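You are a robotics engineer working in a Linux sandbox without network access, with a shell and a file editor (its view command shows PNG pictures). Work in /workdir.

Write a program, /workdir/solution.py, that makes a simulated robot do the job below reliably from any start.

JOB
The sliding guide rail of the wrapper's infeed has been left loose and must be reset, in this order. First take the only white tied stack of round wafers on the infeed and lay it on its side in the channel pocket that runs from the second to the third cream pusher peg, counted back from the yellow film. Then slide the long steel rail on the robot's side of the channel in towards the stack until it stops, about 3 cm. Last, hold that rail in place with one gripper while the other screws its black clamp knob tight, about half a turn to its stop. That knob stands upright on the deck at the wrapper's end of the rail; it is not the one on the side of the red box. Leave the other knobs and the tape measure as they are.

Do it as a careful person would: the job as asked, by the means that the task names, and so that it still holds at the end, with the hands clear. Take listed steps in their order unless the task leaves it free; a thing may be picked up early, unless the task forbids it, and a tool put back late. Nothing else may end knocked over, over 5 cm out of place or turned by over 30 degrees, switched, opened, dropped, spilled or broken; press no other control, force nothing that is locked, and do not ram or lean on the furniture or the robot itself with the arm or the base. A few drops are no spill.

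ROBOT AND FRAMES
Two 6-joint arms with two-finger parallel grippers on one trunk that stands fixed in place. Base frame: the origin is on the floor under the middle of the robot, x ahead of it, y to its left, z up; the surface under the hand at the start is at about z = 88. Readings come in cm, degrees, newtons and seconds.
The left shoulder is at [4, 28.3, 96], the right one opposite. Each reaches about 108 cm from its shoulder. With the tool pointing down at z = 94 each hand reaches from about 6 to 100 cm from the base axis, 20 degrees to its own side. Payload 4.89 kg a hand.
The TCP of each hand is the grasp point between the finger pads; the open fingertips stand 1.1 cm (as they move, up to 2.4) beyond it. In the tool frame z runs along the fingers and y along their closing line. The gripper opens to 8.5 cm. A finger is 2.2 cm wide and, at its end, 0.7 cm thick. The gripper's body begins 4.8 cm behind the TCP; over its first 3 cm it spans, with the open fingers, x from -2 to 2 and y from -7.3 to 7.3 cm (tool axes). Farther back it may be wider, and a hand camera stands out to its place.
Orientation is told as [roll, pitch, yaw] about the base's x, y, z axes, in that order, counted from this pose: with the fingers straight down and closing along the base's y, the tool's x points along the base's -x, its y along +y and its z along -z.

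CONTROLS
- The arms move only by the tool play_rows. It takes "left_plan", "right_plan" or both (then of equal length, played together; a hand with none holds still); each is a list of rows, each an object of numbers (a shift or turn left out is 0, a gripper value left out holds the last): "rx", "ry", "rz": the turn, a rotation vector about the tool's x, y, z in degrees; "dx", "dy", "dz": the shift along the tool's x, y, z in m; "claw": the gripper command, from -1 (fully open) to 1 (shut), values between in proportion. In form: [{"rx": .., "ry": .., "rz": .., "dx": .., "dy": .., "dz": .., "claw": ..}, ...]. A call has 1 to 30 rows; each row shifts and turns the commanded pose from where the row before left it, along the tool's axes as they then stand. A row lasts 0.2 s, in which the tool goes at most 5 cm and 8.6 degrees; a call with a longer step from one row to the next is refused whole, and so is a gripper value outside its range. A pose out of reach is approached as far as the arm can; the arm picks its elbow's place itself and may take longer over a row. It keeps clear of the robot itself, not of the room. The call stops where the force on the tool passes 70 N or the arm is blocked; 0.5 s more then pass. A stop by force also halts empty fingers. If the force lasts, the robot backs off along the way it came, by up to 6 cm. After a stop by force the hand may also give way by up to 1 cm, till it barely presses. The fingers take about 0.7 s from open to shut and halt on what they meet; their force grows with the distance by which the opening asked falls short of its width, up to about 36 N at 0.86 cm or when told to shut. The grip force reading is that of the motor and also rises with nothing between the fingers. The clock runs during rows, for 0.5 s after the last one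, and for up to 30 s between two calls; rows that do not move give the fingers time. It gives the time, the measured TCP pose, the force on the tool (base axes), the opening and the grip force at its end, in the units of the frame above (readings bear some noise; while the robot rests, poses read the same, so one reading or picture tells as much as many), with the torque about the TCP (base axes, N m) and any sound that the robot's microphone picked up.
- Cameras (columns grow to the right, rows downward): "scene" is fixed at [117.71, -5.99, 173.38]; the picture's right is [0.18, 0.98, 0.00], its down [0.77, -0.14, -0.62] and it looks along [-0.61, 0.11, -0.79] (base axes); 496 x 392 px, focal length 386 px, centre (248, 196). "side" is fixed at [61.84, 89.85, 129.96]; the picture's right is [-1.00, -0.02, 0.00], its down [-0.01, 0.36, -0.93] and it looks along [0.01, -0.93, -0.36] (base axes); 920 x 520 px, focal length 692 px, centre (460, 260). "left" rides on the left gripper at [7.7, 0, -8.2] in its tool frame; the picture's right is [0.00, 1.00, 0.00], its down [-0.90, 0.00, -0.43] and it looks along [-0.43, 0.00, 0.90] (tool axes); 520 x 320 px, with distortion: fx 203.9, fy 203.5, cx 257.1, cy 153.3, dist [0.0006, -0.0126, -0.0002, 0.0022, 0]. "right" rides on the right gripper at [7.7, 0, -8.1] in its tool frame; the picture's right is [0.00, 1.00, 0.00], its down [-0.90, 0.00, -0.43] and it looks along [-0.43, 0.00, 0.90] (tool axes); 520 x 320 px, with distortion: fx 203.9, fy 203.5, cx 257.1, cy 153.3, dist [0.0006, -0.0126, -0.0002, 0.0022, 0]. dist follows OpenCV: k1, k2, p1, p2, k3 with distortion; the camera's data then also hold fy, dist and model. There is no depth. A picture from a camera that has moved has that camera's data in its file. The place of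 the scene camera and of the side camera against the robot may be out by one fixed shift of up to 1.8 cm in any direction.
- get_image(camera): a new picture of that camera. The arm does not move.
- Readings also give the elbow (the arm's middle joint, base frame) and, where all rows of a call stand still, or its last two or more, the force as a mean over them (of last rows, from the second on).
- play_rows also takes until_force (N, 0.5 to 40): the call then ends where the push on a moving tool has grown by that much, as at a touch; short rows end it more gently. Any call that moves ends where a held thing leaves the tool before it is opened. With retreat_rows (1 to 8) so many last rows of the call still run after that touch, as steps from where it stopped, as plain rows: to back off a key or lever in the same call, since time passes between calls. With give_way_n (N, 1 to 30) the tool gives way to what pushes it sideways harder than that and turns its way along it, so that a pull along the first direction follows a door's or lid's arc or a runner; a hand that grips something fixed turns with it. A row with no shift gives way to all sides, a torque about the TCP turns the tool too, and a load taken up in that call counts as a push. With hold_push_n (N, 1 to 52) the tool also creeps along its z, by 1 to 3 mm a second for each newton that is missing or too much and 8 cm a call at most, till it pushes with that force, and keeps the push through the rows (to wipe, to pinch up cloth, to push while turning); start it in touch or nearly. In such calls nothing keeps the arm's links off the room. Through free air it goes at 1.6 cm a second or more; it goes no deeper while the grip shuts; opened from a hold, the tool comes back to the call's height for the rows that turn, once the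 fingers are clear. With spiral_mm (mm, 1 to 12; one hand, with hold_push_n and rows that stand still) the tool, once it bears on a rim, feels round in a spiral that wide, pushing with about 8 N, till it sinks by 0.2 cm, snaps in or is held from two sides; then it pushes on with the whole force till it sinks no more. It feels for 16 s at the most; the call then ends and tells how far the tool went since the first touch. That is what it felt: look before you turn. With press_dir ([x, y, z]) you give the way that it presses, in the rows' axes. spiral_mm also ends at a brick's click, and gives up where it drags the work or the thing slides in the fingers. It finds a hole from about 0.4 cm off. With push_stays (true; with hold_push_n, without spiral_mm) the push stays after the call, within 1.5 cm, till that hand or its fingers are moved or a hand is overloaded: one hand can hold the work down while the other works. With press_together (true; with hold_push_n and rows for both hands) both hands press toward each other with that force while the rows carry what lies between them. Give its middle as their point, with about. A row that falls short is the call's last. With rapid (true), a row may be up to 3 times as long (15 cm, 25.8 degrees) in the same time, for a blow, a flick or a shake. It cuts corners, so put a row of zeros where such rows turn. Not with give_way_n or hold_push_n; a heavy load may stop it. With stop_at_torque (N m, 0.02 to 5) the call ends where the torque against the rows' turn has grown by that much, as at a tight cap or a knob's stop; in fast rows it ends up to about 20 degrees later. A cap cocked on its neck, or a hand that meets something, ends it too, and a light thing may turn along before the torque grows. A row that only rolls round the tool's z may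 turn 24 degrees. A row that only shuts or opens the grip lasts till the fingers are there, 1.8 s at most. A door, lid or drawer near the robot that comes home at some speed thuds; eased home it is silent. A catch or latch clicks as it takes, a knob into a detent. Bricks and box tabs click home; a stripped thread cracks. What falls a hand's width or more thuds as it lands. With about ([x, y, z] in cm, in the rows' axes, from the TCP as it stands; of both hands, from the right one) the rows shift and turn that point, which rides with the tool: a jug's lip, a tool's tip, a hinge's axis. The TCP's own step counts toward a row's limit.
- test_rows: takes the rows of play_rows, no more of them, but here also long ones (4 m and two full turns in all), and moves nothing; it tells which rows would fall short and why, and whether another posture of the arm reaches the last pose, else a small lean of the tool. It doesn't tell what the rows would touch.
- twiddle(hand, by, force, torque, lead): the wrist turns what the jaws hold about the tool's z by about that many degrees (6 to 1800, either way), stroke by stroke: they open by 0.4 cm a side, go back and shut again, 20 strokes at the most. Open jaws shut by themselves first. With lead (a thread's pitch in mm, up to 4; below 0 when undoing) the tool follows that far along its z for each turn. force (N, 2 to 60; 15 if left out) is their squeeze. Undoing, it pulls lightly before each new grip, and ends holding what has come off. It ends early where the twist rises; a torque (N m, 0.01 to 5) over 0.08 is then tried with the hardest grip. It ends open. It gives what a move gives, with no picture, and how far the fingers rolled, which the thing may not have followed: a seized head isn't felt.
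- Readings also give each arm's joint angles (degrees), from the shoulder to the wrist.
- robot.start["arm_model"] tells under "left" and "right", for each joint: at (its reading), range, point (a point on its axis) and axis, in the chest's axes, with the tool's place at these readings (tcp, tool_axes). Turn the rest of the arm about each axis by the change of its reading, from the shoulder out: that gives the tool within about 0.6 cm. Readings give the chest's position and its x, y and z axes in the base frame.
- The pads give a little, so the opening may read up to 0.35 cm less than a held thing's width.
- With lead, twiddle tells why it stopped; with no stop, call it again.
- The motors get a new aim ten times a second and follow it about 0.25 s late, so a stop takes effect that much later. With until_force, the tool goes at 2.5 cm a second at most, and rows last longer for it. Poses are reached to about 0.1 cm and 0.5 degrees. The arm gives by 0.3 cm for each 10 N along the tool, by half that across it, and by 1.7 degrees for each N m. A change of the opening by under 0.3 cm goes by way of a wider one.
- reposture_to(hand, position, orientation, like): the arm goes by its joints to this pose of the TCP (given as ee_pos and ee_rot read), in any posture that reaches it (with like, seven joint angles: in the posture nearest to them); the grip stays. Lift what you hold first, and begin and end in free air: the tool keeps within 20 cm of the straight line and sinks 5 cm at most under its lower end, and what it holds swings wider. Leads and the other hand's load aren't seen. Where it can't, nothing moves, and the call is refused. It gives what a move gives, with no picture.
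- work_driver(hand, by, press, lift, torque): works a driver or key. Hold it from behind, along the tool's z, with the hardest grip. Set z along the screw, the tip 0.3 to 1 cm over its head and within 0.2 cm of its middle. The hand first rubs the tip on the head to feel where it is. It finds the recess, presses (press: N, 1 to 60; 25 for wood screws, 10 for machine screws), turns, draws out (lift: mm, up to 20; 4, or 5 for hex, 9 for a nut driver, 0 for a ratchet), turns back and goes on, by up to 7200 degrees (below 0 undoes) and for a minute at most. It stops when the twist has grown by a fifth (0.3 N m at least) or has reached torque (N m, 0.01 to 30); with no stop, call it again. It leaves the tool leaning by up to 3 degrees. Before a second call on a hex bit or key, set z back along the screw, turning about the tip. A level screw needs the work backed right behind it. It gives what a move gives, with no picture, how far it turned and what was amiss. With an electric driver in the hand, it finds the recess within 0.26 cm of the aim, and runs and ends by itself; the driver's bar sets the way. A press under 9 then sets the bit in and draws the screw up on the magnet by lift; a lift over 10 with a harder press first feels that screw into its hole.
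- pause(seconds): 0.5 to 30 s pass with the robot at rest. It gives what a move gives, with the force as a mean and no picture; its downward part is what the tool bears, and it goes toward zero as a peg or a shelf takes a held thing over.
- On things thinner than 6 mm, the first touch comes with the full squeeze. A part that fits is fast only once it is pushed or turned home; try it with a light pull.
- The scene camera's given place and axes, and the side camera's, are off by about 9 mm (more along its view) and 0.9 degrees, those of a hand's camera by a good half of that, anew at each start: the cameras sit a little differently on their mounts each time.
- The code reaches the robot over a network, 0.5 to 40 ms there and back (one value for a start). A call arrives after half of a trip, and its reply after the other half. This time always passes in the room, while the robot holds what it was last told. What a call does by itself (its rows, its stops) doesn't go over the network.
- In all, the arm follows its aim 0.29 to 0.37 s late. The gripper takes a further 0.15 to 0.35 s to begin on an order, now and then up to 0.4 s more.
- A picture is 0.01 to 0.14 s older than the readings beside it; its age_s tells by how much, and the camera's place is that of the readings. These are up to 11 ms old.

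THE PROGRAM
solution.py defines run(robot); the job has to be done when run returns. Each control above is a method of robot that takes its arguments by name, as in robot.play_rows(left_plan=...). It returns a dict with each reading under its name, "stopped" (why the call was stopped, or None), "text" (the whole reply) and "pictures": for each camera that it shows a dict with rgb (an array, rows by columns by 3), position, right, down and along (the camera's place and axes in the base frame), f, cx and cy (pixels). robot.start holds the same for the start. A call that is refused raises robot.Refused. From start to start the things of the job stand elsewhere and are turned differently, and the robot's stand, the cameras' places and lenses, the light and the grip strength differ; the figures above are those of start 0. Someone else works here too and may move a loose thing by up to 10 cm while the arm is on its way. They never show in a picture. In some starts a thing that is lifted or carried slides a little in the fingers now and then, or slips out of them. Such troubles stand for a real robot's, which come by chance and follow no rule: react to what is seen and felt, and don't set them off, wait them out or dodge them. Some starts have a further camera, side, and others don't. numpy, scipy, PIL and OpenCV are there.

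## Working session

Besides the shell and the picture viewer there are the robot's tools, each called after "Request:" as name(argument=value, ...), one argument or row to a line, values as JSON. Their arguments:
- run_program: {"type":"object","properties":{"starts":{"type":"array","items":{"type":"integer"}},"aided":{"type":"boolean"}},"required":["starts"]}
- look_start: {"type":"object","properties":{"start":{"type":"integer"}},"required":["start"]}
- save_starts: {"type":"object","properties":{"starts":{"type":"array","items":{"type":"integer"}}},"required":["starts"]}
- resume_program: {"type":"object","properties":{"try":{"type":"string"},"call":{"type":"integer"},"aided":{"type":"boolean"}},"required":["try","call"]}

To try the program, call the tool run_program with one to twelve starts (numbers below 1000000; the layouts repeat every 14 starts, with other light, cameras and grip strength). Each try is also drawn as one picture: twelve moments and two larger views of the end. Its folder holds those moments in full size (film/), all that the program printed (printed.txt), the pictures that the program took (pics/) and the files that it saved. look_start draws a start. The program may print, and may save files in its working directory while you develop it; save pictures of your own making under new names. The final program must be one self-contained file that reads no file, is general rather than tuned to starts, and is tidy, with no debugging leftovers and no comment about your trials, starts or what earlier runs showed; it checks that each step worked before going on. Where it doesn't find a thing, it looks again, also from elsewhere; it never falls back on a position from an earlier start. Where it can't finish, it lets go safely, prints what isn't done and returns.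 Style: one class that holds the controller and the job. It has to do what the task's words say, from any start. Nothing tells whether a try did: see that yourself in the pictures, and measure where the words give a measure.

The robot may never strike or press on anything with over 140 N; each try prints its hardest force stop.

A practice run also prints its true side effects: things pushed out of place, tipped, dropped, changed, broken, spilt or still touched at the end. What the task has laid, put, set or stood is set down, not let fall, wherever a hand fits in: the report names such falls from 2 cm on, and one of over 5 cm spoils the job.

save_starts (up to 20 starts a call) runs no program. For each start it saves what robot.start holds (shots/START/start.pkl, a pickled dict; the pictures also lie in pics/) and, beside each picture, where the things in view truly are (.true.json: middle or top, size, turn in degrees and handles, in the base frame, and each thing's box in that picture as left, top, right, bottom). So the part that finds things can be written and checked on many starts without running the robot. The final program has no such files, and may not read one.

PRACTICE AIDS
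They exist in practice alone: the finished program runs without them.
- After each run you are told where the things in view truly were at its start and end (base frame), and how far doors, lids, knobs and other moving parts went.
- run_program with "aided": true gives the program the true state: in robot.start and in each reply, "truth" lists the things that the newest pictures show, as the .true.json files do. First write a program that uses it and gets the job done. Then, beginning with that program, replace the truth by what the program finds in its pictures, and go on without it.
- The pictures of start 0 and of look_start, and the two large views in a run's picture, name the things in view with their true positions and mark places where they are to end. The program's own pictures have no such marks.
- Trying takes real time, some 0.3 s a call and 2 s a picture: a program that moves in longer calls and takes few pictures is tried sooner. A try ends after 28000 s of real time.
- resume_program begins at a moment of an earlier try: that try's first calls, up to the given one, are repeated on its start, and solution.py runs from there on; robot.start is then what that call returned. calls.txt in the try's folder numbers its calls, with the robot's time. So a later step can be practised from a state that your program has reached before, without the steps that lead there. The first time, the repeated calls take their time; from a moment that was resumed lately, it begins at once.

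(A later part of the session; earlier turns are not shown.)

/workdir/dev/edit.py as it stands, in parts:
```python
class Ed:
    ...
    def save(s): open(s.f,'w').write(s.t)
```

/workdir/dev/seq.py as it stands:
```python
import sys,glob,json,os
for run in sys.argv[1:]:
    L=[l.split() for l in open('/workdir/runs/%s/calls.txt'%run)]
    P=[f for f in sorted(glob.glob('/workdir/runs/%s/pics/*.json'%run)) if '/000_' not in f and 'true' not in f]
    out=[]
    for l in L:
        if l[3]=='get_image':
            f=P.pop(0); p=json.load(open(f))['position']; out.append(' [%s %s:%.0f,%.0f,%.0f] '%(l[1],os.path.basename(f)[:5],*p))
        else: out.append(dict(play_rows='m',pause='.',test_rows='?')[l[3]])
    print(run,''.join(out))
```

Request:
run_program(
  starts=[160,161,162,163,164,165,166,167,168,169,170,171],
)

```text
start 160: the program ran to its end; ended at 216 s after 151 calls; force stops 0; side effects: none; picture: runs/035_start160/film.png
truly, at the start (base frame, cm): fanned tied wafer stack middle [80.0, 34.6, 91.6], turned -90.0 degrees; head feed pocket top [80.0, -13.7, 88.0], turned -90.0 degrees; sliding guide rail middle [69.7, 36.3, 90.3], slid to 3.0 (shut 0.0, open 3.0); head clamp knob middle [62.8, -40.0, 90.6], turned to 170.0 degrees (shut 0.0, open 180.0); tape measure middle [35.5, 30.1, 91.3], turned -93.0 degrees; chain pusher middle [80.0, -24.5, 88.2], slid to -0.0 (shut -10.4, open 0.4)
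truly, at the end (base frame, cm): fanned tied wafer stack middle [80.1, -13.9, 91.6], turned -90.0 degrees; head feed pocket top [80.0, -13.7, 88.0], turned -90.0 degrees; sliding guide rail middle [72.7, 36.3, 90.3], slid to 0.0 (shut 0.0, open 3.0); head clamp knob middle [62.8, -40.0, 90.6], turned to 0.0 degrees (shut 0.0, open 180.0); tape measure middle [35.5, 30.1, 91.3], turned -93.0 degrees; chain pusher middle [80.0, 61.5, 88.2], slid to -0.0 (shut -10.4, open 0.4); chain pusher middle [80.0, -24.5, 88.2], slid to -0.0 (shut -10.4, open 0.4); chain pusher middle [80.0, 40.0, 88.2], slid to -0.0 (shut -10.4, open 0.4); chain pusher middle [80.0, -46.0, 88.2], slid to -0.0 (shut -10.4, open 0.4); heater switch middle [45.1, -66.0, 94.1], turned to 60.0 degrees (shut 0.0, open 60.0); start button middle [36.0, -65.0, 93.7], slid to -0.0 (shut 0.0, open 0.5); chain carrier middle [80.5, -36.3, 79.4], slid to 0.0 (shut -165.3, open 46.0); former width knob middle [68.7, -65.0, 94.0], turned to 0.0 degrees (shut 0.0, open 270.0); chain carrier middle [80.5, -24.5, 79.4], slid to 0.0 (shut -153.4, open 57.8); chain carrier middle [80.5, -14.8, 79.4], slid to 0.0 (shut -143.8, open 67.5); chain pusher middle [80.0, -14.8, 78.2], slid to -0.0 (shut -0.4, open 10.4)
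truly, parts that move: sliding guide rail slides from 0 (shut) to 30 (open) mm: 30 at the start, -0 to 30 on the way, 0 at the end; head clamp knob turns from 0 (shut) to 180 (open) degrees: 170 at the start, -0 to 170 on the way, 0 at the end; chain pusher slides from -104 (shut) to 4 (open) mm: -0 at the start, -0 to -0 on the way, -0 at the end; chain carrier slides from -1320 (shut) to 793 (open) mm: 0 at the start, 0 to 0 on the way, 0 at the end; chain carrier slides from -1438 (shut) to 675 (open) mm: 0 at the start, 0 to 0 on the way, 0 at the end; chain pusher slides from -4 (shut) to 104 (open) mm: -0 at the start, -0 to -0 on the way, -0 at the end; chain carrier slides from -1223 (shut) to 890 (open) mm: 0 at the start, 0 to 0 on the way, 0 at the end; chain carrier slides from -1534 (shut) to 578 (open) mm: 0 at the start, 0 to 0 on the way, 0 at the end
Done.

start 161: the program ran to its end; ended at 250 s after 187 calls; force stops 0; side effects: none; picture: runs/035_start161/film.png
truly, at the start (base frame, cm): fanned tied wafer stack middle [75.0, 34.6, 91.6], turned -90.0 degrees; head feed pocket top [75.0, -13.7, 88.0], turned -90.0 degrees; sliding guide rail middle [64.7, 36.2, 90.3], slid to 3.0 (shut 0.0, open 3.0); head clamp knob middle [57.8, -40.0, 90.6], turned to 170.0 degrees (shut 0.0, open 180.0); tape measure middle [42.0, 24.3, 91.3], turned -90.0 degrees
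truly, at the end (base frame, cm): fanned tied wafer stack middle [75.0, -13.7, 91.6], turned -90.0 degrees; head feed pocket top [75.0, -13.7, 88.0], turned -90.0 degrees; sliding guide rail middle [67.7, 36.2, 90.3], slid to -0.0 (shut 0.0, open 3.0); head clamp knob middle [57.8, -40.0, 90.6], turned to -0.0 degrees (shut 0.0, open 180.0); tape measure middle [42.0, 24.3, 91.3], turned -90.0 degrees; chain pusher middle [75.0, -24.5, 88.2], slid to -0.0 (shut -10.4, open 0.4); chain pusher middle [75.0, 61.5, 88.2], slid to -0.0 (shut -10.4, open 0.4); chain pusher middle [75.0, 40.0, 88.2], slid to -0.0 (shut -10.4, open 0.4); chain pusher middle [75.0, -46.0, 88.2], slid to -0.0 (shut -10.4, open 0.4); heater switch middle [40.0, -66.0, 94.1], turned to 60.0 degrees (shut 0.0, open 60.0); start button middle [31.0, -65.0, 93.7], slid to -0.0 (shut 0.0, open 0.5); former width knob middle [63.6, -65.0, 94.0], turned to 0.0 degrees (shut 0.0, open 270.0); chain pusher middle [75.0, -36.4, 78.2], slid to -0.0 (shut -0.4, open 10.4); chain carrier middle [75.4, -24.5, 79.4], slid to 0.0 (shut -153.4, open 57.8); chain carrier middle [75.4, -46.0, 79.4], slid to 0.0 (shut -175.0, open 36.3); former cheek middle [70.4, -64.3, 92.4], slid to 0.0 (shut 0.0, open 1.2)
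truly, parts that move: sliding guide rail slides from 0 (shut) to 30 (open) mm: 30 at the start, -0 to 30 on the way, -0 at the end; head clamp knob turns from 0 (shut) to 180 (open) degrees: 170 at the start, -0 to 170 on the way, -0 at the end; chain pusher slides from -104 (shut) to 4 (open) mm: -0 at the start, -0 to -0 on the way, -0 at the end; chain carrier slides from -1320 (shut) to 793 (open) mm: 0 at the start, 0 to 0 on the way, 0 at the end; chain carrier slides from -1438 (shut) to 675 (open) mm: 0 at the start, 0 to 0 on the way, 0 at the end; chain pusher slides from -4 (shut) to 104 (open) mm: -0 at the start, -0 to -0 on the way, -0 at the end; chain carrier slides from -1223 (shut) to 890 (open) mm: 0 at the start, 0 to 0 on the way, 0 at the end; chain carrier slides from -1534 (shut) to 578 (open) mm: 0 at the start, 0 to 0 on the way, 0 at the end
Done.

start 162: the program ran to its end; ended at 317 s after 228 calls; force stops 0; side effects: none; picture: runs/035_start162/film.png
truly, at the start (base frame, cm): fanned tied wafer stack middle [79.1, 33.7, 91.7], turned -71.0 degrees; head feed pocket top [80.0, -8.7, 88.0], turned -90.0 degrees; sliding guide rail middle [69.7, 41.3, 90.3], slid to 3.0 (shut 0.0, open 3.0); head clamp knob middle [62.8, -35.0, 90.6], turned to 170.0 degrees (shut 0.0, open 180.0); tape measure middle [41.5, 35.0, 91.3], turned -90.0 degrees; chain pusher middle [80.0, -19.4, 88.2], slid to -0.0 (shut -10.4, open 0.4); chain pusher middle [80.0, 2.1, 88.2], slid to -0.0 (shut -10.4, open 0.4)
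truly, at the end (base frame, cm): fanned tied wafer stack middle [80.1, -8.6, 91.6], turned 91.0 degrees; head feed pocket top [80.0, -8.7, 88.0], turned -90.0 degrees; sliding guide rail middle [72.7, 41.3, 90.3], slid to 0.0 (shut 0.0, open 3.0); head clamp knob middle [62.8, -35.0, 90.6], turned to 0.0 degrees (shut 0.0, open 180.0); tape measure middle [41.5, 35.0, 91.3], turned -90.0 degrees; chain pusher middle [80.0, 66.6, 88.2], slid to -0.0 (shut -10.4, open 0.4); chain pusher middle [80.0, -19.4, 88.2], slid to -0.0 (shut -10.4, open 0.4); chain pusher middle [80.0, 45.1, 88.2], slid to -0.0 (shut -10.4, open 0.4); chain pusher middle [80.0, -40.9, 88.2], slid to -0.0 (shut -10.4, open 0.4); heater switch middle [45.1, -61.0, 94.1], turned to 60.0 degrees (shut 0.0, open 60.0); start button middle [36.0, -60.0, 93.7], slid to -0.0 (shut 0.0, open 0.5); former width knob middle [68.7, -60.0, 94.0], turned to 0.0 degrees (shut 0.0, open 270.0); former cheek middle [75.5, -59.3, 92.4], slid to 0.0 (shut 0.0, open 1.2); chain pusher middle [80.0, 2.1, 88.2], slid to -0.0 (shut -10.4, open 0.4)
truly, parts that move: sliding guide rail slides from 0 (shut) to 30 (open) mm: 30 at the start, -0 to 30 on the way, 0 at the end; head clamp knob turns from 0 (shut) to 180 (open) degrees: 170 at the start, 0 to 170 on the way, 0 at the end; chain pusher slides from -104 (shut) to 4 (open) mm: -0 at the start, -0 to -0 on the way, -0 at the end; former cheek slides from 0 (shut) to 12 (open) mm: 0 at the start, 0 to 0 on the way, 0 at the end; former width knob turns from 0 (shut) to 270 (open) degrees: 0 at the start, 0 to 0 on the way, 0 at the end; unwind roller turns from 0 (shut) to 360 (open) degrees: -0.1 at the start, -0.1 to -0.1 on the way, -0.1 at the end; heater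 switch turns from 0 (shut) to 60 (open) degrees: 60 at the start, 60 to 60 on the way, 60 at the end; start button slides from 0 (shut) to 5 (open) mm: -0 at the start, -0 to -0 on the way, -0 at the end
Done.

start 163: the program ran to its end; ended at 210 s after 151 calls; force stops 0; side effects: none; picture: runs/035_start163/film.png
truly, at the start (base frame, cm): fanned tied wafer stack middle [78.7, 24.4, 91.7], turned -175.0 degrees; head feed pocket top [80.0, -13.7, 88.0], turned -90.0 degrees; sliding guide rail middle [69.7, 36.2, 90.3], slid to 3.0 (shut 0.0, open 3.0); head clamp knob middle [62.8, -40.0, 90.6], turned to 170.0 degrees (shut 0.0, open 180.0); tape measure middle [47.0, 24.8, 91.3], turned -90.0 degrees; chain pusher middle [80.0, -24.5, 88.2], slid to -0.0 (shut -10.4, open 0.4)
truly, at the end (base frame, cm): fanned tied wafer stack middle [80.0, -13.8, 91.6], turned -90.0 degrees; head feed pocket top [80.0, -13.7, 88.0], turned -90.0 degrees; sliding guide rail middle [72.7, 36.2, 90.3], slid to 0.0 (shut 0.0, open 3.0); head clamp knob middle [62.8, -40.0, 90.6], turned to -0.0 degrees (shut 0.0, open 180.0); tape measure middle [47.0, 24.8, 91.3], turned -90.0 degrees; chain pusher middle [80.0, -24.5, 88.2], slid to -0.0 (shut -10.4, open 0.4); chain pusher middle [80.0, 61.5, 88.2], slid to -0.0 (shut -10.4, open 0.4); chain pusher middle [80.0, 40.0, 88.2], slid to -0.0 (shut -10.4, open 0.4); heater switch middle [45.0, -66.0, 94.1], turned to 60.0 degrees (shut 0.0, open 60.0); chain pusher middle [80.0, -46.0, 88.2], slid to -0.0 (shut -10.4, open 0.4); start button middle [36.0, -65.0, 93.7], slid to -0.0 (shut 0.0, open 0.5); former width knob middle [68.6, -65.0, 94.0], turned to 0.0 degrees (shut 0.0,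 open 270.0); chain carrier middle [80.4, -36.4, 79.4], slid to 0.0 (shut -165.3, open 46.0); chain pusher middle [80.0, -36.4, 78.2], slid to -0.0 (shut -0.4, open 10.4); chain carrier middle [80.4, -24.5, 79.4], slid to 0.0 (shut -153.4, open 57.8); former cheek middle [75.4, -64.3, 92.4], slid to 0.0 (shut 0.0, open 1.2)
truly, parts that move: sliding guide rail slides from 0 (shut) to 30 (open) mm: 30 at the start, -0 to 30 on the way, 0 at the end; head clamp knob turns from 0 (shut) to 180 (open) degrees: 170 at the start, -0 to 170 on the way, -0 at the end; chain pusher slides from -104 (shut) to 4 (open) mm: -0 at the start, -0 to -0 on the way, -0 at the end; chain carrier slides from -1008 (shut) to 1104 (open) mm: 0 at the start, 0 to 0 on the way, 0 at the end; chain carrier slides from -1320 (shut) to 793 (open) mm: 0 at the start, 0 to 0 on the way, 0 at the end; chain carrier slides from -1438 (shut) to 675 (open) mm: 0 at the start, 0 to 0 on the way, 0 at the end; chain pusher slides from -4 (shut) to 104 (open) mm: -0 at the start, -0 to -0 on the way, -0 at the end; chain carrier slides from -1104 (shut) to 1008 (open) mm: 0 at the start, 0 to 0 on the way, 0 at the end
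Done.

start 164: the program ran to its end; ended at 212 s after 151 calls; force stops 0; side effects: none; picture: runs/035_start164/film.png
truly, at the start (base frame, cm): fanned tied wafer stack middle [78.5, 12.0, 91.7], turned 57.0 degrees; head feed pocket top [80.0, -13.7, 88.0], turned -90.0 degrees; sliding guide rail middle [69.7, 36.3, 90.3], slid to 3.0 (shut 0.0, open 3.0); head clamp knob middle [62.8, -40.0, 90.6], turned to 170.0 degrees (shut 0.0, open 180.0); tape measure middle [32.3, 29.7, 91.3], turned -90.0 degrees; chain pusher middle [80.0, -24.5, 88.2], slid to -0.0 (shut -10.4, open 0.4)
truly, at the end (base frame, cm): fanned tied wafer stack middle [80.0, -13.3, 91.6], turned 90.0 degrees; head feed pocket top [80.0, -13.7, 88.0], turned -90.0 degrees; sliding guide rail middle [72.7, 36.3, 90.3], slid to 0.0 (shut 0.0, open 3.0); head clamp knob middle [62.8, -40.0, 90.6], turned to 0.0 degrees (shut 0.0, open 180.0); chain pusher middle [80.0, -24.5, 88.2], slid to -0.0 (shut -10.4, open 0.4); chain pusher middle [80.0, 61.5, 88.2], slid to -0.0 (shut -10.4, open 0.4); tape measure middle [32.3, 29.7, 91.3], turned -90.0 degrees; chain pusher middle [80.0, 40.0, 88.2], slid to -0.0 (shut -10.4, open 0.4); chain pusher middle [80.0, -46.0, 88.2], slid to -0.0 (shut -10.4, open 0.4); heater switch middle [45.0, -66.0, 94.1], turned to 60.0 degrees (shut 0.0, open 60.0); start button middle [36.0, -65.0, 93.7], slid to -0.0 (shut 0.0, open 0.5); former width knob middle [68.7, -65.0, 94.0], turned to 0.0 degrees (shut 0.0, open 270.0); former cheek middle [75.4, -64.3, 92.4], slid to 0.0 (shut 0.0, open 1.2); chain pusher middle [80.0, -3.0, 88.2], slid to -0.0 (shut -10.4, open 0.4)
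truly, parts that move: sliding guide rail slides from 0 (shut) to 30 (open) mm: 30 at the start, -0 to 30 on the way, 0 at the end; head clamp knob turns from 0 (shut) to 180 (open) degrees: 170 at the start, -0 to 170 on the way, 0 at the end; chain pusher slides from -104 (shut) to 4 (open) mm: -0 at the start, -0 to -0 on the way, -0 at the end; former cheek slides from 0 (shut) to 12 (open) mm: 0 at the start, 0 to 0 on the way, 0 at the end; former width knob turns from 0 (shut) to 270 (open) degrees: 0 at the start, 0 to 0 on the way, 0 at the end; unwind roller turns from 0 (shut) to 360 (open) degrees: -0.1 at the start, -0.1 to -0.1 on the way, -0.1 at the end; heater switch turns from 0 (shut) to 60 (open) degrees: 60 at the start, 60 to 60 on the way, 60 at the end; start button slides from 0 (shut) to 5 (open) mm: -0 at the start, -0 to -0 on the way, -0 at the end
Done.

start 165: the program ran to its end; ended at 311 s after 228 calls; force stops 0; side effects: none; picture: runs/035_start165/film.png
truly, at the start (base frame, cm): fanned tied wafer stack middle [73.4, 33.7, 91.7], turned -99.0 degrees; head feed pocket top [75.0, -13.7, 88.0], turned -90.0 degrees; sliding guide rail middle [64.7, 36.2, 90.3], slid to 3.0 (shut 0.0, open 3.0); head clamp knob middle [57.8, -40.0, 90.6], turned to 170.0 degrees (shut 0.0, open 180.0); chain pusher middle [75.0, -24.5, 88.2], slid to -0.0 (shut -10.4, open 0.4); chain pusher middle [75.0, -3.0, 88.2], slid to -0.0 (shut -10.4, open 0.4)
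truly, at the end (base frame, cm): fanned tied wafer stack middle [75.0, -13.9, 91.6], turned -90.0 degrees; head feed pocket top [75.0, -13.7, 88.0], turned -90.0 degrees; sliding guide rail middle [67.7, 36.2, 90.3], slid to 0.0 (shut 0.0, open 3.0); head clamp knob middle [57.8, -40.0, 90.6], turned to -0.0 degrees (shut 0.0, open 180.0); tape measure middle [42.0, 47.9, 91.3], turned -90.0 degrees; chain pusher middle [75.0, -24.5, 88.2], slid to -0.0 (shut -10.4, open 0.4); heater switch middle [40.0, -66.0, 94.1], turned to 60.0 degrees (shut 0.0, open 60.0); chain pusher middle [75.0, 40.0, 88.2], slid to -0.0 (shut -10.4, open 0.4); chain pusher middle [75.0, -46.0, 88.2], slid to -0.0 (shut -10.4, open 0.4); start button middle [31.0, -65.0, 93.7], slid to -0.0 (shut 0.0, open 0.5); former width knob middle [63.6, -65.0, 94.0], turned to 0.0 degrees (shut 0.0, open 270.0); former cheek middle [70.4, -64.3, 92.4], slid to 0.0 (shut 0.0, open 1.2); stop button middle [31.0, -73.0, 93.7], slid to -0.0 (shut 0.0, open 0.5); unwind roller middle [75.0, -65.0, 122.5], turned to -0.1 degrees (shut 0.0, open 360.0)
truly, parts that move: sliding guide rail slides from 0 (shut) to 30 (open) mm: 30 at the start, -0 to 30 on the way, 0 at the end; head clamp knob turns from 0 (shut) to 180 (open) degrees: 170 at the start, -0 to 170 on the way, -0 at the end; chain pusher slides from -104 (shut) to 4 (open) mm: -0 at the start, -0 to -0 on the way, -0 at the end; chain carrier slides from -1008 (shut) to 1104 (open) mm: 0 at the start, 0 to 0 on the way, 0 at the end; chain carrier slides from -1320 (shut) to 793 (open) mm: 0 at the start, 0 to 0 on the way, 0 at the end; chain carrier slides from -1438 (shut) to 675 (open) mm: 0 at the start, 0 to 0 on the way, 0 at the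 end; chain carrier slides from -1223 (shut) to 890 (open) mm: 0 at the start, 0 to 0 on the way, 0 at the end; chain carrier slides from -1534 (shut) to 578 (open) mm: 0 at the start, 0 to 0 on the way, 0 at the end
Done.

start 166: the program ran to its end; ended at 216 s after 151 calls; force stops 0; side effects: none; picture: runs/035_start166/film.png
truly, at the start (base frame, cm): fanned tied wafer stack middle [73.2, 19.4, 91.7], turned 99.0 degrees; head feed pocket top [75.0, -18.7, 88.0], turned -90.0 degrees; sliding guide rail middle [64.7, 31.3, 90.3], slid to 3.0 (shut 0.0, open 3.0); head clamp knob middle [57.8, -45.0, 90.6], turned to 170.0 degrees (shut 0.0, open 180.0); tape measure middle [35.6, 24.4, 91.3], turned -94.0 degrees; chain pusher middle [75.0, -29.5, 88.2], slid to -0.0 (shut -10.4, open 0.4); chain pusher middle [75.0, 13.5, 88.2], slid to -0.0 (shut -10.4, open 0.4); chain pusher middle [75.0, -8.0, 88.2], slid to -0.0 (shut -10.4, open 0.4)
truly, at the end (base frame, cm): fanned tied wafer stack middle [74.9, -18.7, 91.6], turned 91.0 degrees; head feed pocket top [75.0, -18.7, 88.0], turned -90.0 degrees; sliding guide rail middle [67.7, 31.3, 90.3], slid to 0.0 (shut 0.0, open 3.0); head clamp knob middle [57.8, -45.0, 90.6], turned to 0.0 degrees (shut 0.0, open 180.0); tape measure middle [35.6, 24.4, 91.3], turned -94.0 degrees; chain pusher middle [75.0, -29.5, 88.2], slid to -0.0 (shut -10.4, open 0.4); chain pusher middle [75.0, 35.0, 88.2], slid to -0.0 (shut -10.4, open 0.4); heater switch middle [40.0, -71.0, 94.1], turned to 60.0 degrees (shut 0.0, open 60.0); chain pusher middle [75.0, -51.0, 88.2], slid to -0.0 (shut -10.4, open 0.4); start button middle [31.0, -70.0, 93.7], slid to -0.0 (shut 0.0, open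 0.5); former width knob middle [63.7, -70.0, 94.0], turned to 0.0 degrees (shut 0.0, open 270.0); chain carrier middle [75.4, -51.0, 79.4], slid to 0.0 (shut -175.0, open 36.3); former cheek middle [70.4, -69.3, 92.4], slid to 0.0 (shut 0.0, open 1.2); chain carrier middle [75.4, -19.8, 79.4], slid to 0.0 (shut -143.8, open 67.5)
truly, parts that move: sliding guide rail slides from 0 (shut) to 30 (open) mm: 30 at the start, -0 to 30 on the way, 0 at the end; head clamp knob turns from 0 (shut) to 180 (open) degrees: 170 at the start, -0 to 170 on the way, 0 at the end; chain pusher slides from -104 (shut) to 4 (open) mm: -0 at the start, -0 to -0 on the way, -0 at the end; chain carrier slides from -1320 (shut) to 793 (open) mm: 0 at the start, 0 to 0 on the way, 0 at the end; chain carrier slides from -1008 (shut) to 1104 (open) mm: 0 at the start, 0 to 0 on the way, 0 at the end; chain carrier slides from -1223 (shut) to 890 (open) mm: 0 at the start, 0 to 0 on the way, 0 at the end; chain carrier slides from -1438 (shut) to 675 (open) mm: 0 at the start, 0 to 0 on the way, 0 at the end; chain carrier slides from -1534 (shut) to 578 (open) mm: 0 at the start, 0 to 0 on the way, 0 at the end
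Done.

start 167: the program ran to its end; ended at 211 s after 151 calls; force stops 0; side effects: none; picture: runs/035_start167/film.png
truly, at the start (base frame, cm): fanned tied wafer stack middle [75.0, 29.6, 91.6], turned -90.0 degrees; head feed pocket top [75.0, -18.7, 88.0], turned -90.0 degrees; sliding guide rail middle [64.7, 31.3, 90.3], slid to 3.0 (shut 0.0, open 3.0); head clamp knob middle [57.8, -45.0, 90.6], turned to 170.0 degrees (shut 0.0, open 180.0); tape measure middle [31.8, 24.5, 91.3], turned -92.0 degrees; chain pusher middle [75.0, -29.4, 88.2], slid to -0.0 (shut -10.4, open 0.4); chain pusher middle [75.0, 13.6, 88.2], slid to -0.0 (shut -10.4, open 0.4); chain pusher middle [75.0, -7.9, 88.2], slid to -0.0 (shut -10.4, open 0.4); chain pusher middle [75.0, -50.9, 88.2], slid to -0.0 (shut -10.4, open 0.4)
truly, at the end (base frame, cm): fanned tied wafer stack middle [74.9, -18.6, 91.6], turned -90.0 degrees; head feed pocket top [75.0, -18.7, 88.0], turned -90.0 degrees; sliding guide rail middle [67.7, 31.3, 90.3], slid to -0.0 (shut 0.0, open 3.0); head clamp knob middle [57.8, -45.0, 90.6], turned to 0.0 degrees (shut 0.0, open 180.0); tape measure middle [31.8, 24.5, 91.3], turned -92.0 degrees; chain pusher middle [75.0, -29.4, 88.2], slid to -0.0 (shut -10.4, open 0.4); chain pusher middle [75.0, 56.6, 88.2], slid to -0.0 (shut -10.4, open 0.4); chain pusher middle [75.0, 35.1, 88.2], slid to -0.0 (shut -10.4, open 0.4); chain pusher middle [75.0, -50.9, 88.2], slid to -0.0 (shut -10.4, open 0.4); heater switch middle [40.1, -71.0, 94.1], turned to 60.0 degrees (shut 0.0, open 60.0); start button middle [31.0, -70.0, 93.7], slid to -0.0 (shut 0.0, open 0.5); former width knob middle [63.7, -70.0, 94.0], turned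 to 0.0 degrees (shut 0.0, open 270.0); former cheek middle [70.5, -69.3, 92.4], slid to 0.0 (shut 0.0, open 1.2); chain pusher middle [75.0, -7.9, 88.2], slid to -0.0 (shut -10.4, open 0.4)
truly, parts that move: sliding guide rail slides from 0 (shut) to 30 (open) mm: 30 at the start, -0 to 30 on the way, -0 at the end; head clamp knob turns from 0 (shut) to 180 (open) degrees: 170 at the start, -0 to 170 on the way, 0 at the end; chain pusher slides from -104 (shut) to 4 (open) mm: -0 at the start, -0 to -0 on the way, -0 at the end; chain carrier slides from -1320 (shut) to 793 (open) mm: 0 at the start, 0 to 0 on the way, 0 at the end; chain carrier slides from -1223 (shut) to 890 (open) mm: 0 at the start, 0 to 0 on the way, 0 at the end; chain carrier slides from -1438 (shut) to 675 (open) mm: 0 at the start, 0 to 0 on the way, 0 at the end; chain carrier slides from -793 (shut) to 1320 (open) mm: 0 at the start, 0 to 0 on the way, 0 at the end; chain carrier slides from -1104 (shut) to 1008 (open) mm: 0 at the start, 0 to 0 on the way, 0 at the end
Done.

start 168: the program ran to its end; ended at 213 s after 151 calls; force stops 0; side effects: none; picture: runs/035_start168/film.png
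truly, at the start (base frame, cm): fanned tied wafer stack middle [80.0, 39.6, 91.6], turned -90.0 degrees; head feed pocket top [80.0, -8.7, 88.0], turned -90.0 degrees; sliding guide rail middle [69.7, 41.2, 90.3], slid to 3.0 (shut 0.0, open 3.0); head clamp knob middle [62.8, -35.0, 90.6], turned to 170.0 degrees (shut 0.0, open 180.0); tape measure middle [47.0, 17.6, 91.3], turned -90.0 degrees; chain pusher middle [80.0, -19.5, 88.2], slid to -0.0 (shut -10.4, open 0.4); chain pusher middle [80.0, 23.5, 88.2], slid to -0.0 (shut -10.4, open 0.4)
truly, at the end (base frame, cm): fanned tied wafer stack middle [80.0, -8.9, 91.6], turned -90.0 degrees; head feed pocket top [80.0, -8.7, 88.0], turned -90.0 degrees; sliding guide rail middle [72.7, 41.2, 90.3], slid to 0.0 (shut 0.0, open 3.0); head clamp knob middle [62.8, -35.0, 90.6], turned to -0.0 degrees (shut 0.0, open 180.0); chain pusher middle [80.0, 66.5, 88.2], slid to -0.0 (shut -10.4, open 0.4); chain pusher middle [80.0, -19.5, 88.2], slid to -0.0 (shut -10.4, open 0.4); chain pusher middle [80.0, 45.0, 88.2], slid to -0.0 (shut -10.4, open 0.4); chain pusher middle [80.0, -41.0, 88.2], slid to -0.0 (shut -10.4, open 0.4); heater switch middle [45.0, -61.0, 94.1], turned to 60.0 degrees (shut 0.0, open 60.0); start button middle [36.0, -60.0, 93.7], slid to -0.0 (shut 0.0, open 0.5); former width knob middle [68.6, -60.0, 94.0], turned to 0.0 degrees (shut 0.0, open 270.0); former cheek middle [75.4, -59.3, 92.4], slid to 0.0 (shut 0.0, open 1.2); tape measure middle [47.0, 17.6, 91.3], turned -90.0 degrees; chain pusher middle [80.0, 2.0, 88.2], slid to -0.0 (shut -10.4, open 0.4)
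truly, parts that move: sliding guide rail slides from 0 (shut) to 30 (open) mm: 30 at the start, -0 to 30 on the way, 0 at the end; head clamp knob turns from 0 (shut) to 180 (open) degrees: 170 at the start, -0 to 170 on the way, -0 at the end; chain pusher slides from -104 (shut) to 4 (open) mm: -0 at the start, -0 to -0 on the way, -0 at the end; former cheek slides from 0 (shut) to 12 (open) mm: 0 at the start, 0 to 0 on the way, 0 at the end; former width knob turns from 0 (shut) to 270 (open) degrees: 0 at the start, 0 to 0 on the way, 0 at the end; unwind roller turns from 0 (shut) to 360 (open) degrees: -0.1 at the start, -0.1 to -0.1 on the way, -0.1 at the end; heater switch turns from 0 (shut) to 60 (open) degrees: 60 at the start, 60 to 60 on the way, 60 at the end; start button slides from 0 (shut) to 5 (open) mm: -0 at the start, -0 to -0 on the way, -0 at the end
Done.

start 169: the program ran to its end; ended at 216 s after 151 calls; force stops 0; side effects: none; picture: runs/035_start169/film.png
truly, at the start (base frame, cm): fanned tied wafer stack middle [83.4, 36.8, 91.8], turned -134.0 degrees; head feed pocket top [85.0, -8.7, 88.0], turned -90.0 degrees; sliding guide rail middle [74.7, 41.2, 90.3], slid to 3.0 (shut 0.0, open 3.0); head clamp knob middle [67.8, -35.0, 90.6], turned to 170.0 degrees (shut 0.0, open 180.0); chain pusher middle [85.0, -19.5, 88.2], slid to -0.0 (shut -10.4, open 0.4)
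truly, at the end (base frame, cm): fanned tied wafer stack middle [85.0, -8.5, 91.6], turned -90.0 degrees; head feed pocket top [85.0, -8.7, 88.0], turned -90.0 degrees; sliding guide rail middle [77.7, 41.2, 90.3], slid to 0.0 (shut 0.0, open 3.0); head clamp knob middle [67.8, -35.0, 90.6], turned to -0.0 degrees (shut 0.0, open 180.0); tape measure middle [69.9, 34.9, 91.3], turned -92.0 degrees; chain pusher middle [85.0, -19.5, 88.2], slid to -0.0 (shut -10.4, open 0.4); chain pusher middle [85.0, 66.5, 88.2], slid to -0.0 (shut -10.4, open 0.4); chain pusher middle [85.0, 45.0, 88.2], slid to -0.0 (shut -10.4, open 0.4); chain pusher middle [85.0, -41.0, 88.2], slid to -0.0 (shut -10.4, open 0.4); heater switch middle [50.0, -61.0, 94.1], turned to 60.0 degrees (shut 0.0, open 60.0); start button middle [41.0, -60.0, 93.7], slid to -0.0 (shut 0.0, open 0.5); former width knob middle [73.6, -60.0, 94.0], turned to 0.0 degrees (shut 0.0, open 270.0); chain carrier middle [85.4, -41.0, 79.4], slid to 0.0 (shut -175.0, open 36.3); former cheek middle [80.4, -59.3, 92.4], slid to 0.0 (shut 0.0, open 1.2); chain carrier middle [85.4, -9.9, 79.4], slid to 0.0 (shut -143.8, open 67.5); chain pusher middle [85.0, 2.0, 88.2], slid to -0.0 (shut -10.4, open 0.4)
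truly, parts that move: sliding guide rail slides from 0 (shut) to 30 (open) mm: 30 at the start, -0 to 30 on the way, 0 at the end; head clamp knob turns from 0 (shut) to 180 (open) degrees: 170 at the start, -0 to 170 on the way, -0 at the end; chain pusher slides from -104 (shut) to 4 (open) mm: -0 at the start, -0 to -0 on the way, -0 at the end; chain carrier slides from -1438 (shut) to 675 (open) mm: 0 at the start, 0 to 0 on the way, 0 at the end; chain carrier slides from -1104 (shut) to 1008 (open) mm: 0 at the start, 0 to 0 on the way, 0 at the end; chain carrier slides from -1320 (shut) to 793 (open) mm: 0 at the start, 0 to 0 on the way, 0 at the end; chain carrier slides from -1534 (shut) to 578 (open) mm: 0 at the start, 0 to 0 on the way, 0 at the end; chain carrier slides from -1223 (shut) to 890 (open) mm: 0 at the start, 0 to 0 on the way, 0 at the end
Done.

start 170: the program ran to its end; ended at 218 s after 152 calls; force stops 0; side effects: none; picture: runs/035_start170/film.png
truly, at the start (base frame, cm): fanned tied wafer stack middle [84.6, 35.9, 91.7], turned -4.0 degrees; head feed pocket top [85.0, -13.7, 88.0], turned -90.0 degrees; sliding guide rail middle [74.7, 36.2, 90.3], slid to 3.0 (shut 0.0, open 3.0); head clamp knob middle [67.8, -40.0, 90.6], turned to 170.0 degrees (shut 0.0, open 180.0); tape measure middle [52.0, 26.5, 91.3], turned -90.0 degrees
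truly, at the end (base frame, cm): fanned tied wafer stack middle [85.0, -12.9, 91.6], turned -90.0 degrees; sliding guide rail middle [77.7, 36.2, 90.3], slid to 0.0 (shut 0.0, open 3.0); head clamp knob middle [67.8, -40.0, 90.6], turned to -0.0 degrees (shut 0.0, open 180.0); tape measure middle [52.0, 26.5, 91.3], turned -90.0 degrees; chain pusher middle [85.0, -24.5, 88.2], slid to -0.0 (shut -10.4, open 0.4); chain pusher middle [85.0, 61.5, 88.2], slid to -0.0 (shut -10.4, open 0.4); chain pusher middle [85.0, 40.0, 88.2], slid to -0.0 (shut -10.4, open 0.4); heater switch middle [50.0, -66.0, 94.1], turned to 60.0 degrees (shut 0.0, open 60.0); chain pusher middle [85.0, -46.0, 88.2], slid to -0.0 (shut -10.4, open 0.4); start button middle [41.0, -65.0, 93.7], slid to -0.0 (shut 0.0, open 0.5); former width knob middle [73.6, -65.0, 94.0], turned to 0.0 degrees (shut 0.0, open 270.0); former cheek middle [80.4, -64.3, 92.4], slid to 0.0 (shut 0.0, open 1.2)
truly, parts that move: sliding guide rail slides from 0 (shut) to 30 (open) mm: 30 at the start, -0 to 30 on the way, 0 at the end; head clamp knob turns from 0 (shut) to 180 (open) degrees: 170 at the start, -0 to 170 on the way, -0 at the end; chain pusher slides from -104 (shut) to 4 (open) mm: -0 at the start, -0 to -0 on the way, -0 at the end; former width knob turns from 0 (shut) to 270 (open) degrees: 0 at the start, 0 to 0 on the way, 0 at the end; former cheek slides from 0 (shut) to 12 (open) mm: 0 at the start, 0 to 0 on the way, 0 at the end; heater switch turns from 0 (shut) to 60 (open) degrees: 60 at the start, 60 to 60 on the way, 60 at the end; start button slides from 0 (shut) to 5 (open) mm: -0 at the start, -0 to -0 on the way, -0 at the end; seal heat dial turns from 0 (shut) to 180 (open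) degrees: 90 at the start, 90 to 90 on the way, 90 at the end
Done.

start 171: the program ran to its end; ended at 213 s after 151 calls; force stops 0; side effects: none; picture: runs/035_start171/film.png
truly, at the start (base frame, cm): fanned tied wafer stack middle [83.6, 37.8, 91.7], turned 93.0 degrees; head feed pocket top [85.0, -8.7, 88.0], turned -90.0 degrees; sliding guide rail middle [74.7, 41.2, 90.3], slid to 3.0 (shut 0.0, open 3.0); head clamp knob middle [67.8, -35.0, 90.6], turned to 170.0 degrees (shut 0.0, open 180.0); tape measure middle [45.4, 35.0, 91.3], turned -90.0 degrees; chain pusher middle [85.0, 23.5, 88.2], slid to -0.0 (shut -10.4, open 0.4); chain pusher middle [85.0, -19.5, 88.2], slid to -0.0 (shut -10.4, open 0.4); chain pusher middle [85.0, 45.0, 88.2], slid to -0.0 (shut -10.4, open 0.4)
truly, at the end (base frame, cm): fanned tied wafer stack middle [85.0, -8.7, 91.6], turned 90.0 degrees; head feed pocket top [85.0, -8.7, 88.0], turned -90.0 degrees; sliding guide rail middle [77.7, 41.2, 90.3], slid to 0.0 (shut 0.0, open 3.0); head clamp knob middle [67.8, -35.0, 90.6], turned to -0.0 degrees (shut 0.0, open 180.0); tape measure middle [45.4, 35.0, 91.3], turned -90.0 degrees; chain pusher middle [85.0, -19.5, 88.2], slid to -0.0 (shut -10.4, open 0.4); chain pusher middle [85.0, 66.5, 88.2], slid to -0.0 (shut -10.4, open 0.4); chain pusher middle [85.0, 45.0, 88.2], slid to -0.0 (shut -10.4, open 0.4); chain pusher middle [85.0, -41.0, 88.2], slid to -0.0 (shut -10.4, open 0.4); heater switch middle [50.0, -61.0, 94.1], turned to 60.0 degrees (shut 0.0, open 60.0); start button middle [41.0, -60.0, 93.7], slid to -0.0 (shut 0.0, open 0.5); former width knob middle [73.6, -60.0, 94.0], turned to 0.0 degrees (shut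 0.0, open 270.0); former cheek middle [80.4, -59.3, 92.4], slid to 0.0 (shut 0.0, open 1.2); chain pusher middle [85.0, 2.0, 88.2], slid to -0.0 (shut -10.4, open 0.4)
truly, parts that move: sliding guide rail slides from 0 (shut) to 30 (open) mm: 30 at the start, -0 to 30 on the way, 0 at the end; head clamp knob turns from 0 (shut) to 180 (open) degrees: 170 at the start, -0 to 170 on the way, -0 at the end; chain pusher slides from -104 (shut) to 4 (open) mm: -0 at the start, -0 to -0 on the way, -0 at the end; former cheek slides from 0 (shut) to 12 (open) mm: 0 at the start, 0 to 0 on the way, 0 at the end; former width knob turns from 0 (shut) to 270 (open) degrees: 0 at the start, 0 to 0 on the way, 0 at the end; unwind roller turns from 0 (shut) to 360 (open) degrees: -0.1 at the start, -0.1 to -0.1 on the way, -0.1 at the end; heater switch turns from 0 (shut) to 60 (open) degrees: 60 at the start, 60 to 60 on the way, 60 at the end; start button slides from 0 (shut) to 5 (open) mm: -0 at the start, -0 to -0 on the way, -0 at the end
Done.
```

```bash
cd /workdir && python dev/seq.py 035_start160 035_start161 035_start162 035_start165 035_start170; ls runs/035_start162 runs/035_start162/pics | head -80
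```

```text
035_start160 m. [3.1 003_l:50,32,124]  [3.2 004_r:51,-8,124] m. [5.8 008_l:64,32,124]  [5.9 009_r:64,-8,124] m. [10.2 012_r:53,-7,120] m. [12.7 016_r:61,-5,120] m. [16.3 019_l:65,35,115]  [16.4 020_r:65,-10,115] m. [19.4 024_l:65,15,115]  [19.5 025_r:66,-30,115] m. [23.3 028_r:58,-32,111] m. [26.5 032_r:58,-40,108] mmm. [32.1 038_l:65,33,115] mmm. [38.8 044_l:69,30,111] m. [41.3 047_l:69,39,111] m??m. [50.2 055_l:74,42,108] ??mmm.mm?mmmmm.mmm.mmmm. [92.1 086_r:65,-14,115] mmm. [98.3 092_r:69,-18,111] m. [100.8 096_r:69,-10,111] mmmm.mm.m.mmmm.mmmmmm.mm.m. [157.3 131_r:58,-40,108] mmm.mmmmmm.mm.m. [183.2 150_r:58,-40,108] mmm.m. [192.9 158_l:65,35,115]  [193.0 159_r:65,-10,115] m. [196.0 163_l:65,15,115]  [196.1 164_r:65,-30,115] mmm. [203.0 169_r:65,-14,115] mmm. [208.6 175_r:69,-18,111] m. [210.8 178_r:69,-10,111] m
035_start161 m. [3.3 003_l:50,32,124]  [3.3 004_r:50,-8,124] m. [6.6 008_l:64,32,124]  [6.6 009_r:64,-8,124] m. [11.4 013_r:47,-7,120] m. [13.7 016_r:57,-4,120] m. [18.1 020_l:61,34,115]  [18.1 021_r:60,-11,115] m. [21.0 024_l:60,14,115]  [21.0 025_r:60,-31,115] m. [24.3 029_r:53,-32,111] m. [27.1 032_r:53,-39,108] mmm. [32.3 038_l:60,33,115] mmm. [38.1 044_l:64,31,111] m. [40.1 048_l:64,38,111] m??m. [49.2 055_l:69,42,108] ??mmm.mm?m.mmmm.mmmm. [77.3 082_l:60,35,115] mmm. [82.6 088_l:64,30,111] m. [84.6 091_l:64,38,111] m??m. [93.9 099_l:69,42,108] ??mmm.mm?mmmmm.mmm.mmmm. [132.6 129_r:61,-14,115] mmm. [138.4 135_r:64,-18,111] m. [140.7 138_r:64,-10,111] mmmm.mm.m.mmmm.mmmmmm.mm.m. [192.9 171_r:53,-40,108] mmm.mmmmmm.mm.m. [215.7 190_r:53,-40,108] mmm.m. [224.8 198_l:60,34,115]  [224.8 199_r:60,-11,115] m. [228.5 202_l:60,14,115]  [228.5 203_r:60,-31,115] mmm. [237.0 209_r:60,-14,115] mmm. [243.4 214_r:64,-18,111] m. [245.6 217_r:64,-10,111] m
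035_start162 m. [3.0 003_l:50,32,124]  [3.0 004_r:50,-8,124] m. [5.6 008_l:64,32,124]  [5.7 009_r:65,-8,124] m. [10.1 012_r:52,-7,120] m. [12.5 016_r:62,-5,120] m. [16.1 019_l:65,39,115]  [16.1 020_r:65,-6,115] m. [20.1 024_l:65,19,116]  [20.1 025_r:65,-26,115] m. [23.7 028_r:58,-27,111] m. [26.8 032_r:58,-35,108] mmm. [34.0 038_l:65,32,115] mmm. [39.8 044_l:69,30,111] m. [42.2 047_l:69,38,111] m??m. [50.6 055_l:72,39,109] ??mmm.mm?mmm.m.mmm.mmmm. [89.4 085_r:65,-9,115] mmm. [95.1 091_r:69,-13,111] m. [98.2 095_r:69,-5,111] m??m. [107.5 102_r:68,-9,107] ??mmm.mmmmmm.mmm.mmmm. [141.6 130_r:65,-8,115] mmm. [147.4 135_r:69,-13,111] m. [149.6 139_r:69,-5,111] m??m. [158.0 146_r:81,-17,109] ???mmm.mm?mmmmm.mmm.mmmm. [194.7 175_r:65,-8,115] mmm. [201.4 181_r:69,-13,111] m. [204.5 184_r:69,-5,111] mmmm.mm.m.mmmm.mmmmmm.mm.m. [258.9 216_r:58,-35,108] mmm.mmmmmm.mm.m. [283.9 235_r:58,-35,108] mmm.m. [293.3 243_l:65,39,115]  [293.3 244_r:65,-6,115] m. [296.3 247_l:65,19,115]  [296.4 248_r:66,-26,115] mmm. [303.4 253_r:66,-9,115] mmm. [309.9 259_r:69,-13,111] m. [312.3 262_r:69,-5,111] m
035_start165 m. [2.9 003_l:50,32,124]  [3.0 004_r:50,-8,124] m. [5.5 008_l:64,32,124]  [5.5 009_r:64,-8,124] m. [10.0 012_r:48,-7,120] m. [12.3 016_r:57,-5,120] m. [15.8 019_l:61,32,115]  [15.8 020_r:61,-13,115] m. [19.6 024_l:61,12,115]  [19.7 025_r:61,-33,115] m. [24.4 029_r:53,-32,111] m. [27.4 032_r:53,-40,108] mmm. [33.8 038_l:60,32,115] mmm. [40.5 044_l:64,30,111] m. [43.5 048_l:64,38,111] m??m. [53.0 055_l:72,27,109] ??mmm.mm?mm.m.mmm.mmmm. [84.2 084_l:60,33,115] mmm. [90.0 090_l:64,30,111] m. [93.0 094_l:64,38,111] m??m. [102.0 101_l:71,41,108] ??mmm.mm?mmmm.mmm.mmmm. [140.2 130_r:60,-12,115] mmm. [146.7 136_r:64,-18,111] m. [148.8 139_r:64,-10,111] m??m. [157.9 146_r:77,-6,108] ??mmm.m.m?mmmmm.mmm.mmmm.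 [192.4 175_r:60,-14,115] mmm. [197.8 181_r:64,-18,111] m. [199.9 184_r:64,-10,111] mmmm.mm.m.mmmm.mmmmmm.mm.m. [253.7 216_r:53,-40,108] mmm.mmmmmm.mm.m. [277.2 235_r:53,-40,108] mmm.m. [286.4 242_l:60,32,115]  [286.5 243_r:60,-13,115] m. [290.4 247_l:60,12,115]  [290.4 248_r:60,-33,115] mmm. [297.9 253_r:60,-14,115] mmm. [303.6 258_r:64,-18,111] m. [305.7 262_r:64,-10,111] m
035_start170 m. [3.0 003_l:50,32,124]  [3.0 004_r:50,-8,124] m. [6.4 008_l:64,32,124]  [6.5 009_r:64,-8,124] m. [11.7 013_r:58,-7,120] m. [14.0 016_r:67,-4,120] m. [18.4 020_l:70,33,115]  [18.5 021_r:70,-12,115] m. [21.4 024_l:70,13,115]  [21.4 025_r:70,-32,115] m. [25.0 029_r:63,-32,111] m. [27.9 032_r:63,-40,108] mmm. [33.5 038_l:70,34,115] mmm. [39.7 044_l:74,32,111] m. [42.0 048_l:74,40,111] m??m. [49.7 055_l:76,29,107] ??mmm.mm??mmmmm.mmm.mmmm. [92.5 088_r:70,-13,115] mmm. [99.0 094_r:74,-17,111] m. [102.0 098_r:74,-9,111] mmmm.mm.m.mmmm.mmmmmm.mm.m. [157.1 132_r:63,-40,108] mmm.mmmmmm.mm.m. [182.4 152_r:63,-40,108] mmm.m. [192.7 160_l:70,33,115]  [192.7 161_r:70,-12,115] m. [196.5 165_l:70,13,115]  [196.6 166_r:70,-32,115] mmm. [203.4 171_r:70,-14,115] mmm. [209.5 177_r:74,-17,111] m. [212.5 180_r:74,-9,111] m
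runs/035_start162:
calls.txt
film
film.png
pics
printed.txt
solution.py

runs/035_start162/pics:
000_left.json
000_left.png
000_right.json
000_right.png
000_scene.json
000_scene.png
000_side.json
000_side.png
003_left.json
003_left.png
004_right.json
004_right.png
008_left.json
008_left.png
009_right.json
009_right.png
012_right.json
012_right.png
016_right.json
016_right.png
019_left.json
019_left.png
020_right.json
020_right.png
024_left.json
024_left.png
025_right.json
025_right.png
028_right.json
028_right.png
032_right.json
032_right.png
038_left.json
038_left.png
044_left.json
044_left.png
047_left.json
047_left.png
055_left.json
055_left.png
085_right.json
085_right.png
091_right.json
091_right.png
095_right.json
095_right.png
102_right.json
102_right.png
130_right.json
130_right.png
135_right.json
135_right.png
139_right.json
139_right.png
146_right.json
146_right.png
175_right.json
175_right.png
181_right.json
181_right.png
184_right.json
184_right.png
216_right.json
216_right.png
235_right.json
235_right.png
243_left.json
243_left.png
244_right.json
244_right.png
247_left.json
```

View /workdir/runs/035_start162/film.png

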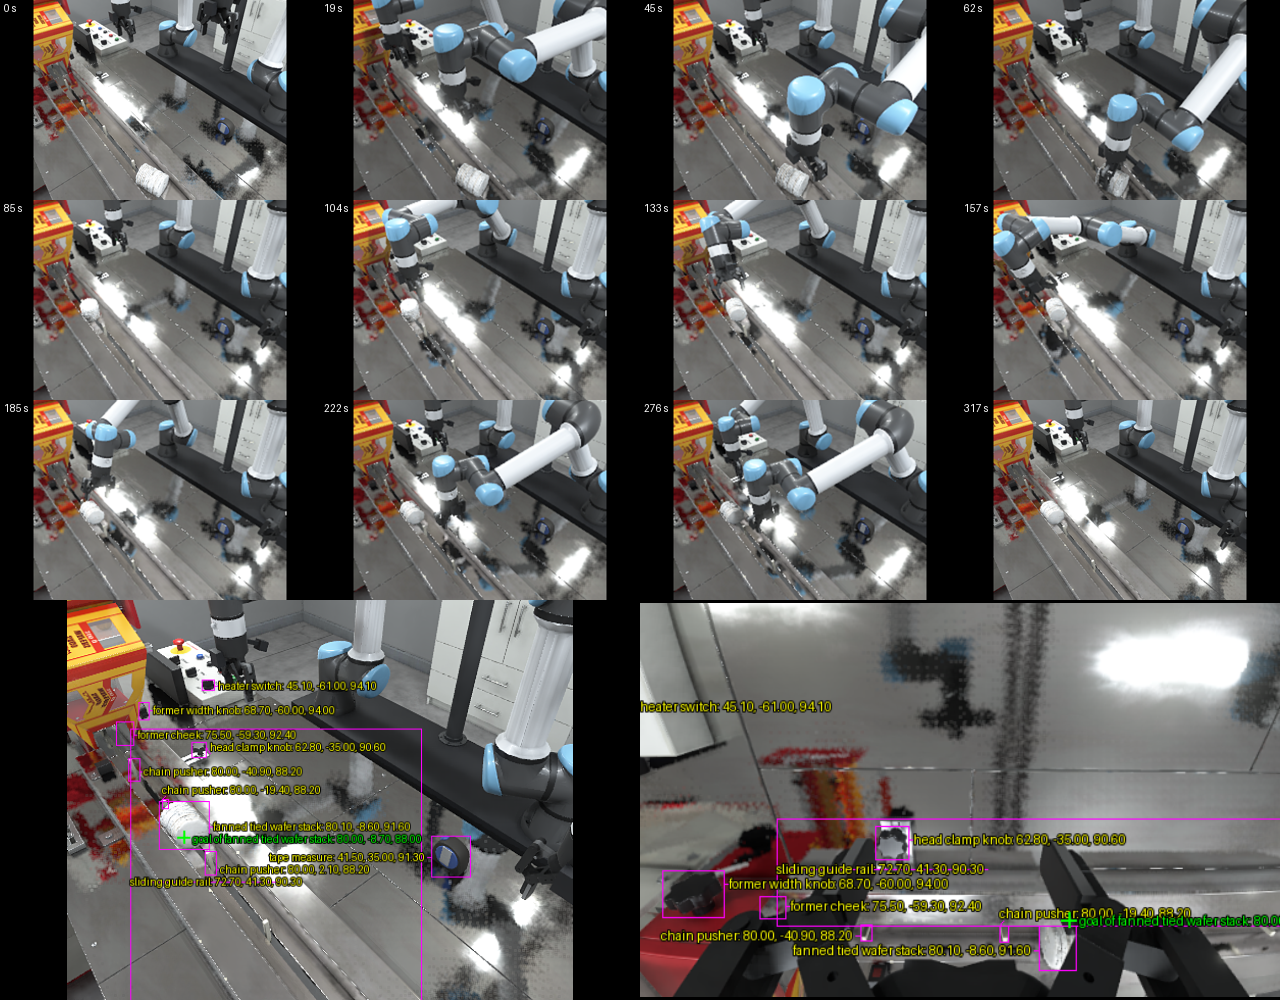

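```bash
cd /workdir && sed -n 55,80p runs/035_start162/calls.txt | cut -c1-220; echo; sed -n 55,76p runs/035_start165/calls.txt | cut -c1-220; echo; sed -n 100,122p runs/035_start165/calls.txt | cut -c1-220; echo;  sed -n 55,76p runs/035_start161/calls.txt | cut -c1-220; cat runs/035_start16[125]/printed.txt
```

```text
55 62.3 s play_rows
56 62.3 s test_rows
57 64.0 s play_rows
58 65.3 s play_rows
59 71.0 s play_rows
60 72.0 s pause
61 73.3 s play_rows
62 74.3 s pause
63 76.2 s play_rows
64 78.2 s play_rows
65 79.1 s play_rows
66 80.1 s pause
67 81.0 s play_rows
68 85.3 s play_rows
69 87.4 s play_rows
70 88.3 s play_rows
71 89.4 s pause
72 89.4 s get_image
73 92.0 s play_rows
74 92.9 s play_rows
75 94.0 s play_rows
76 95.1 s pause
77 95.1 s get_image
78 97.2 s play_rows
79 98.2 s pause
80 98.2 s get_image

55 65.3 s play_rows
56 65.4 s test_rows
57 67.0 s play_rows
58 69.3 s play_rows
59 70.3 s pause
60 71.3 s play_rows
61 72.3 s pause
62 74.0 s play_rows
63 75.8 s play_rows
64 76.7 s play_rows
65 77.7 s pause
66 78.5 s play_rows
67 79.3 s play_rows
68 82.4 s play_rows
69 83.2 s play_rows
70 84.2 s pause
71 84.2 s get_image
72 86.9 s play_rows
73 88.0 s play_rows
74 89.0 s play_rows
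75 90.0 s pause
76 90.0 s get_image

100 127.4 s play_rows
101 129.2 s play_rows
102 130.1 s play_rows
103 131.1 s pause
104 131.9 s play_rows
105 135.9 s play_rows
106 138.3 s play_rows
107 139.2 s play_rows
108 140.2 s pause
109 140.2 s get_image
110 143.6 s play_rows
111 144.6 s play_rows
112 145.6 s play_rows
113 146.6 s pause
114 146.7 s get_image
115 147.7 s play_rows
116 148.8 s pause
117 148.8 s get_image
118 151.9 s play_rows
119 153.8 s test_rows
120 153.8 s test_rows
121 156.9 s play_rows
122 157.9 s pause

55 60.7 s play_rows
56 60.7 s test_rows
57 63.1 s play_rows
58 64.1 s pause
59 65.5 s play_rows
60 67.2 s play_rows
61 69.0 s play_rows
62 69.8 s play_rows
63 70.8 s pause
64 71.6 s play_rows
65 72.4 s play_rows
66 75.4 s play_rows
67 76.2 s play_rows
68 77.2 s pause
69 77.3 s get_image
70 79.5 s play_rows
71 80.5 s play_rows
72 81.5 s play_rows
73 82.6 s pause
74 82.6 s get_image
75 83.6 s play_rows
76 84.6 s pause
Done.
Done.
Done.
```

```bash
cd /workdir && python - <<'E'
from PIL import Image, ImageDraw
fs=['035_start161/pics/055_left','035_start161/pics/091_left','035_start162/pics/095_right','035_start162/pics/139_right','035_start165/pics/094_left','035_start165/pics/139_right']
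W=Image.new('RGB',(1560,640))
for i,f in enumerate(fs):
    im=Image.open('runs/'+f+'.png').convert('RGB'); ImageDraw.Draw(im).text((4,4),f,fill=(255,255,0)); W.paste(im,((i%3)*520,(i//3)*320))
W.save('/tmp/m035.png')
E
```

```text
(no output)
```

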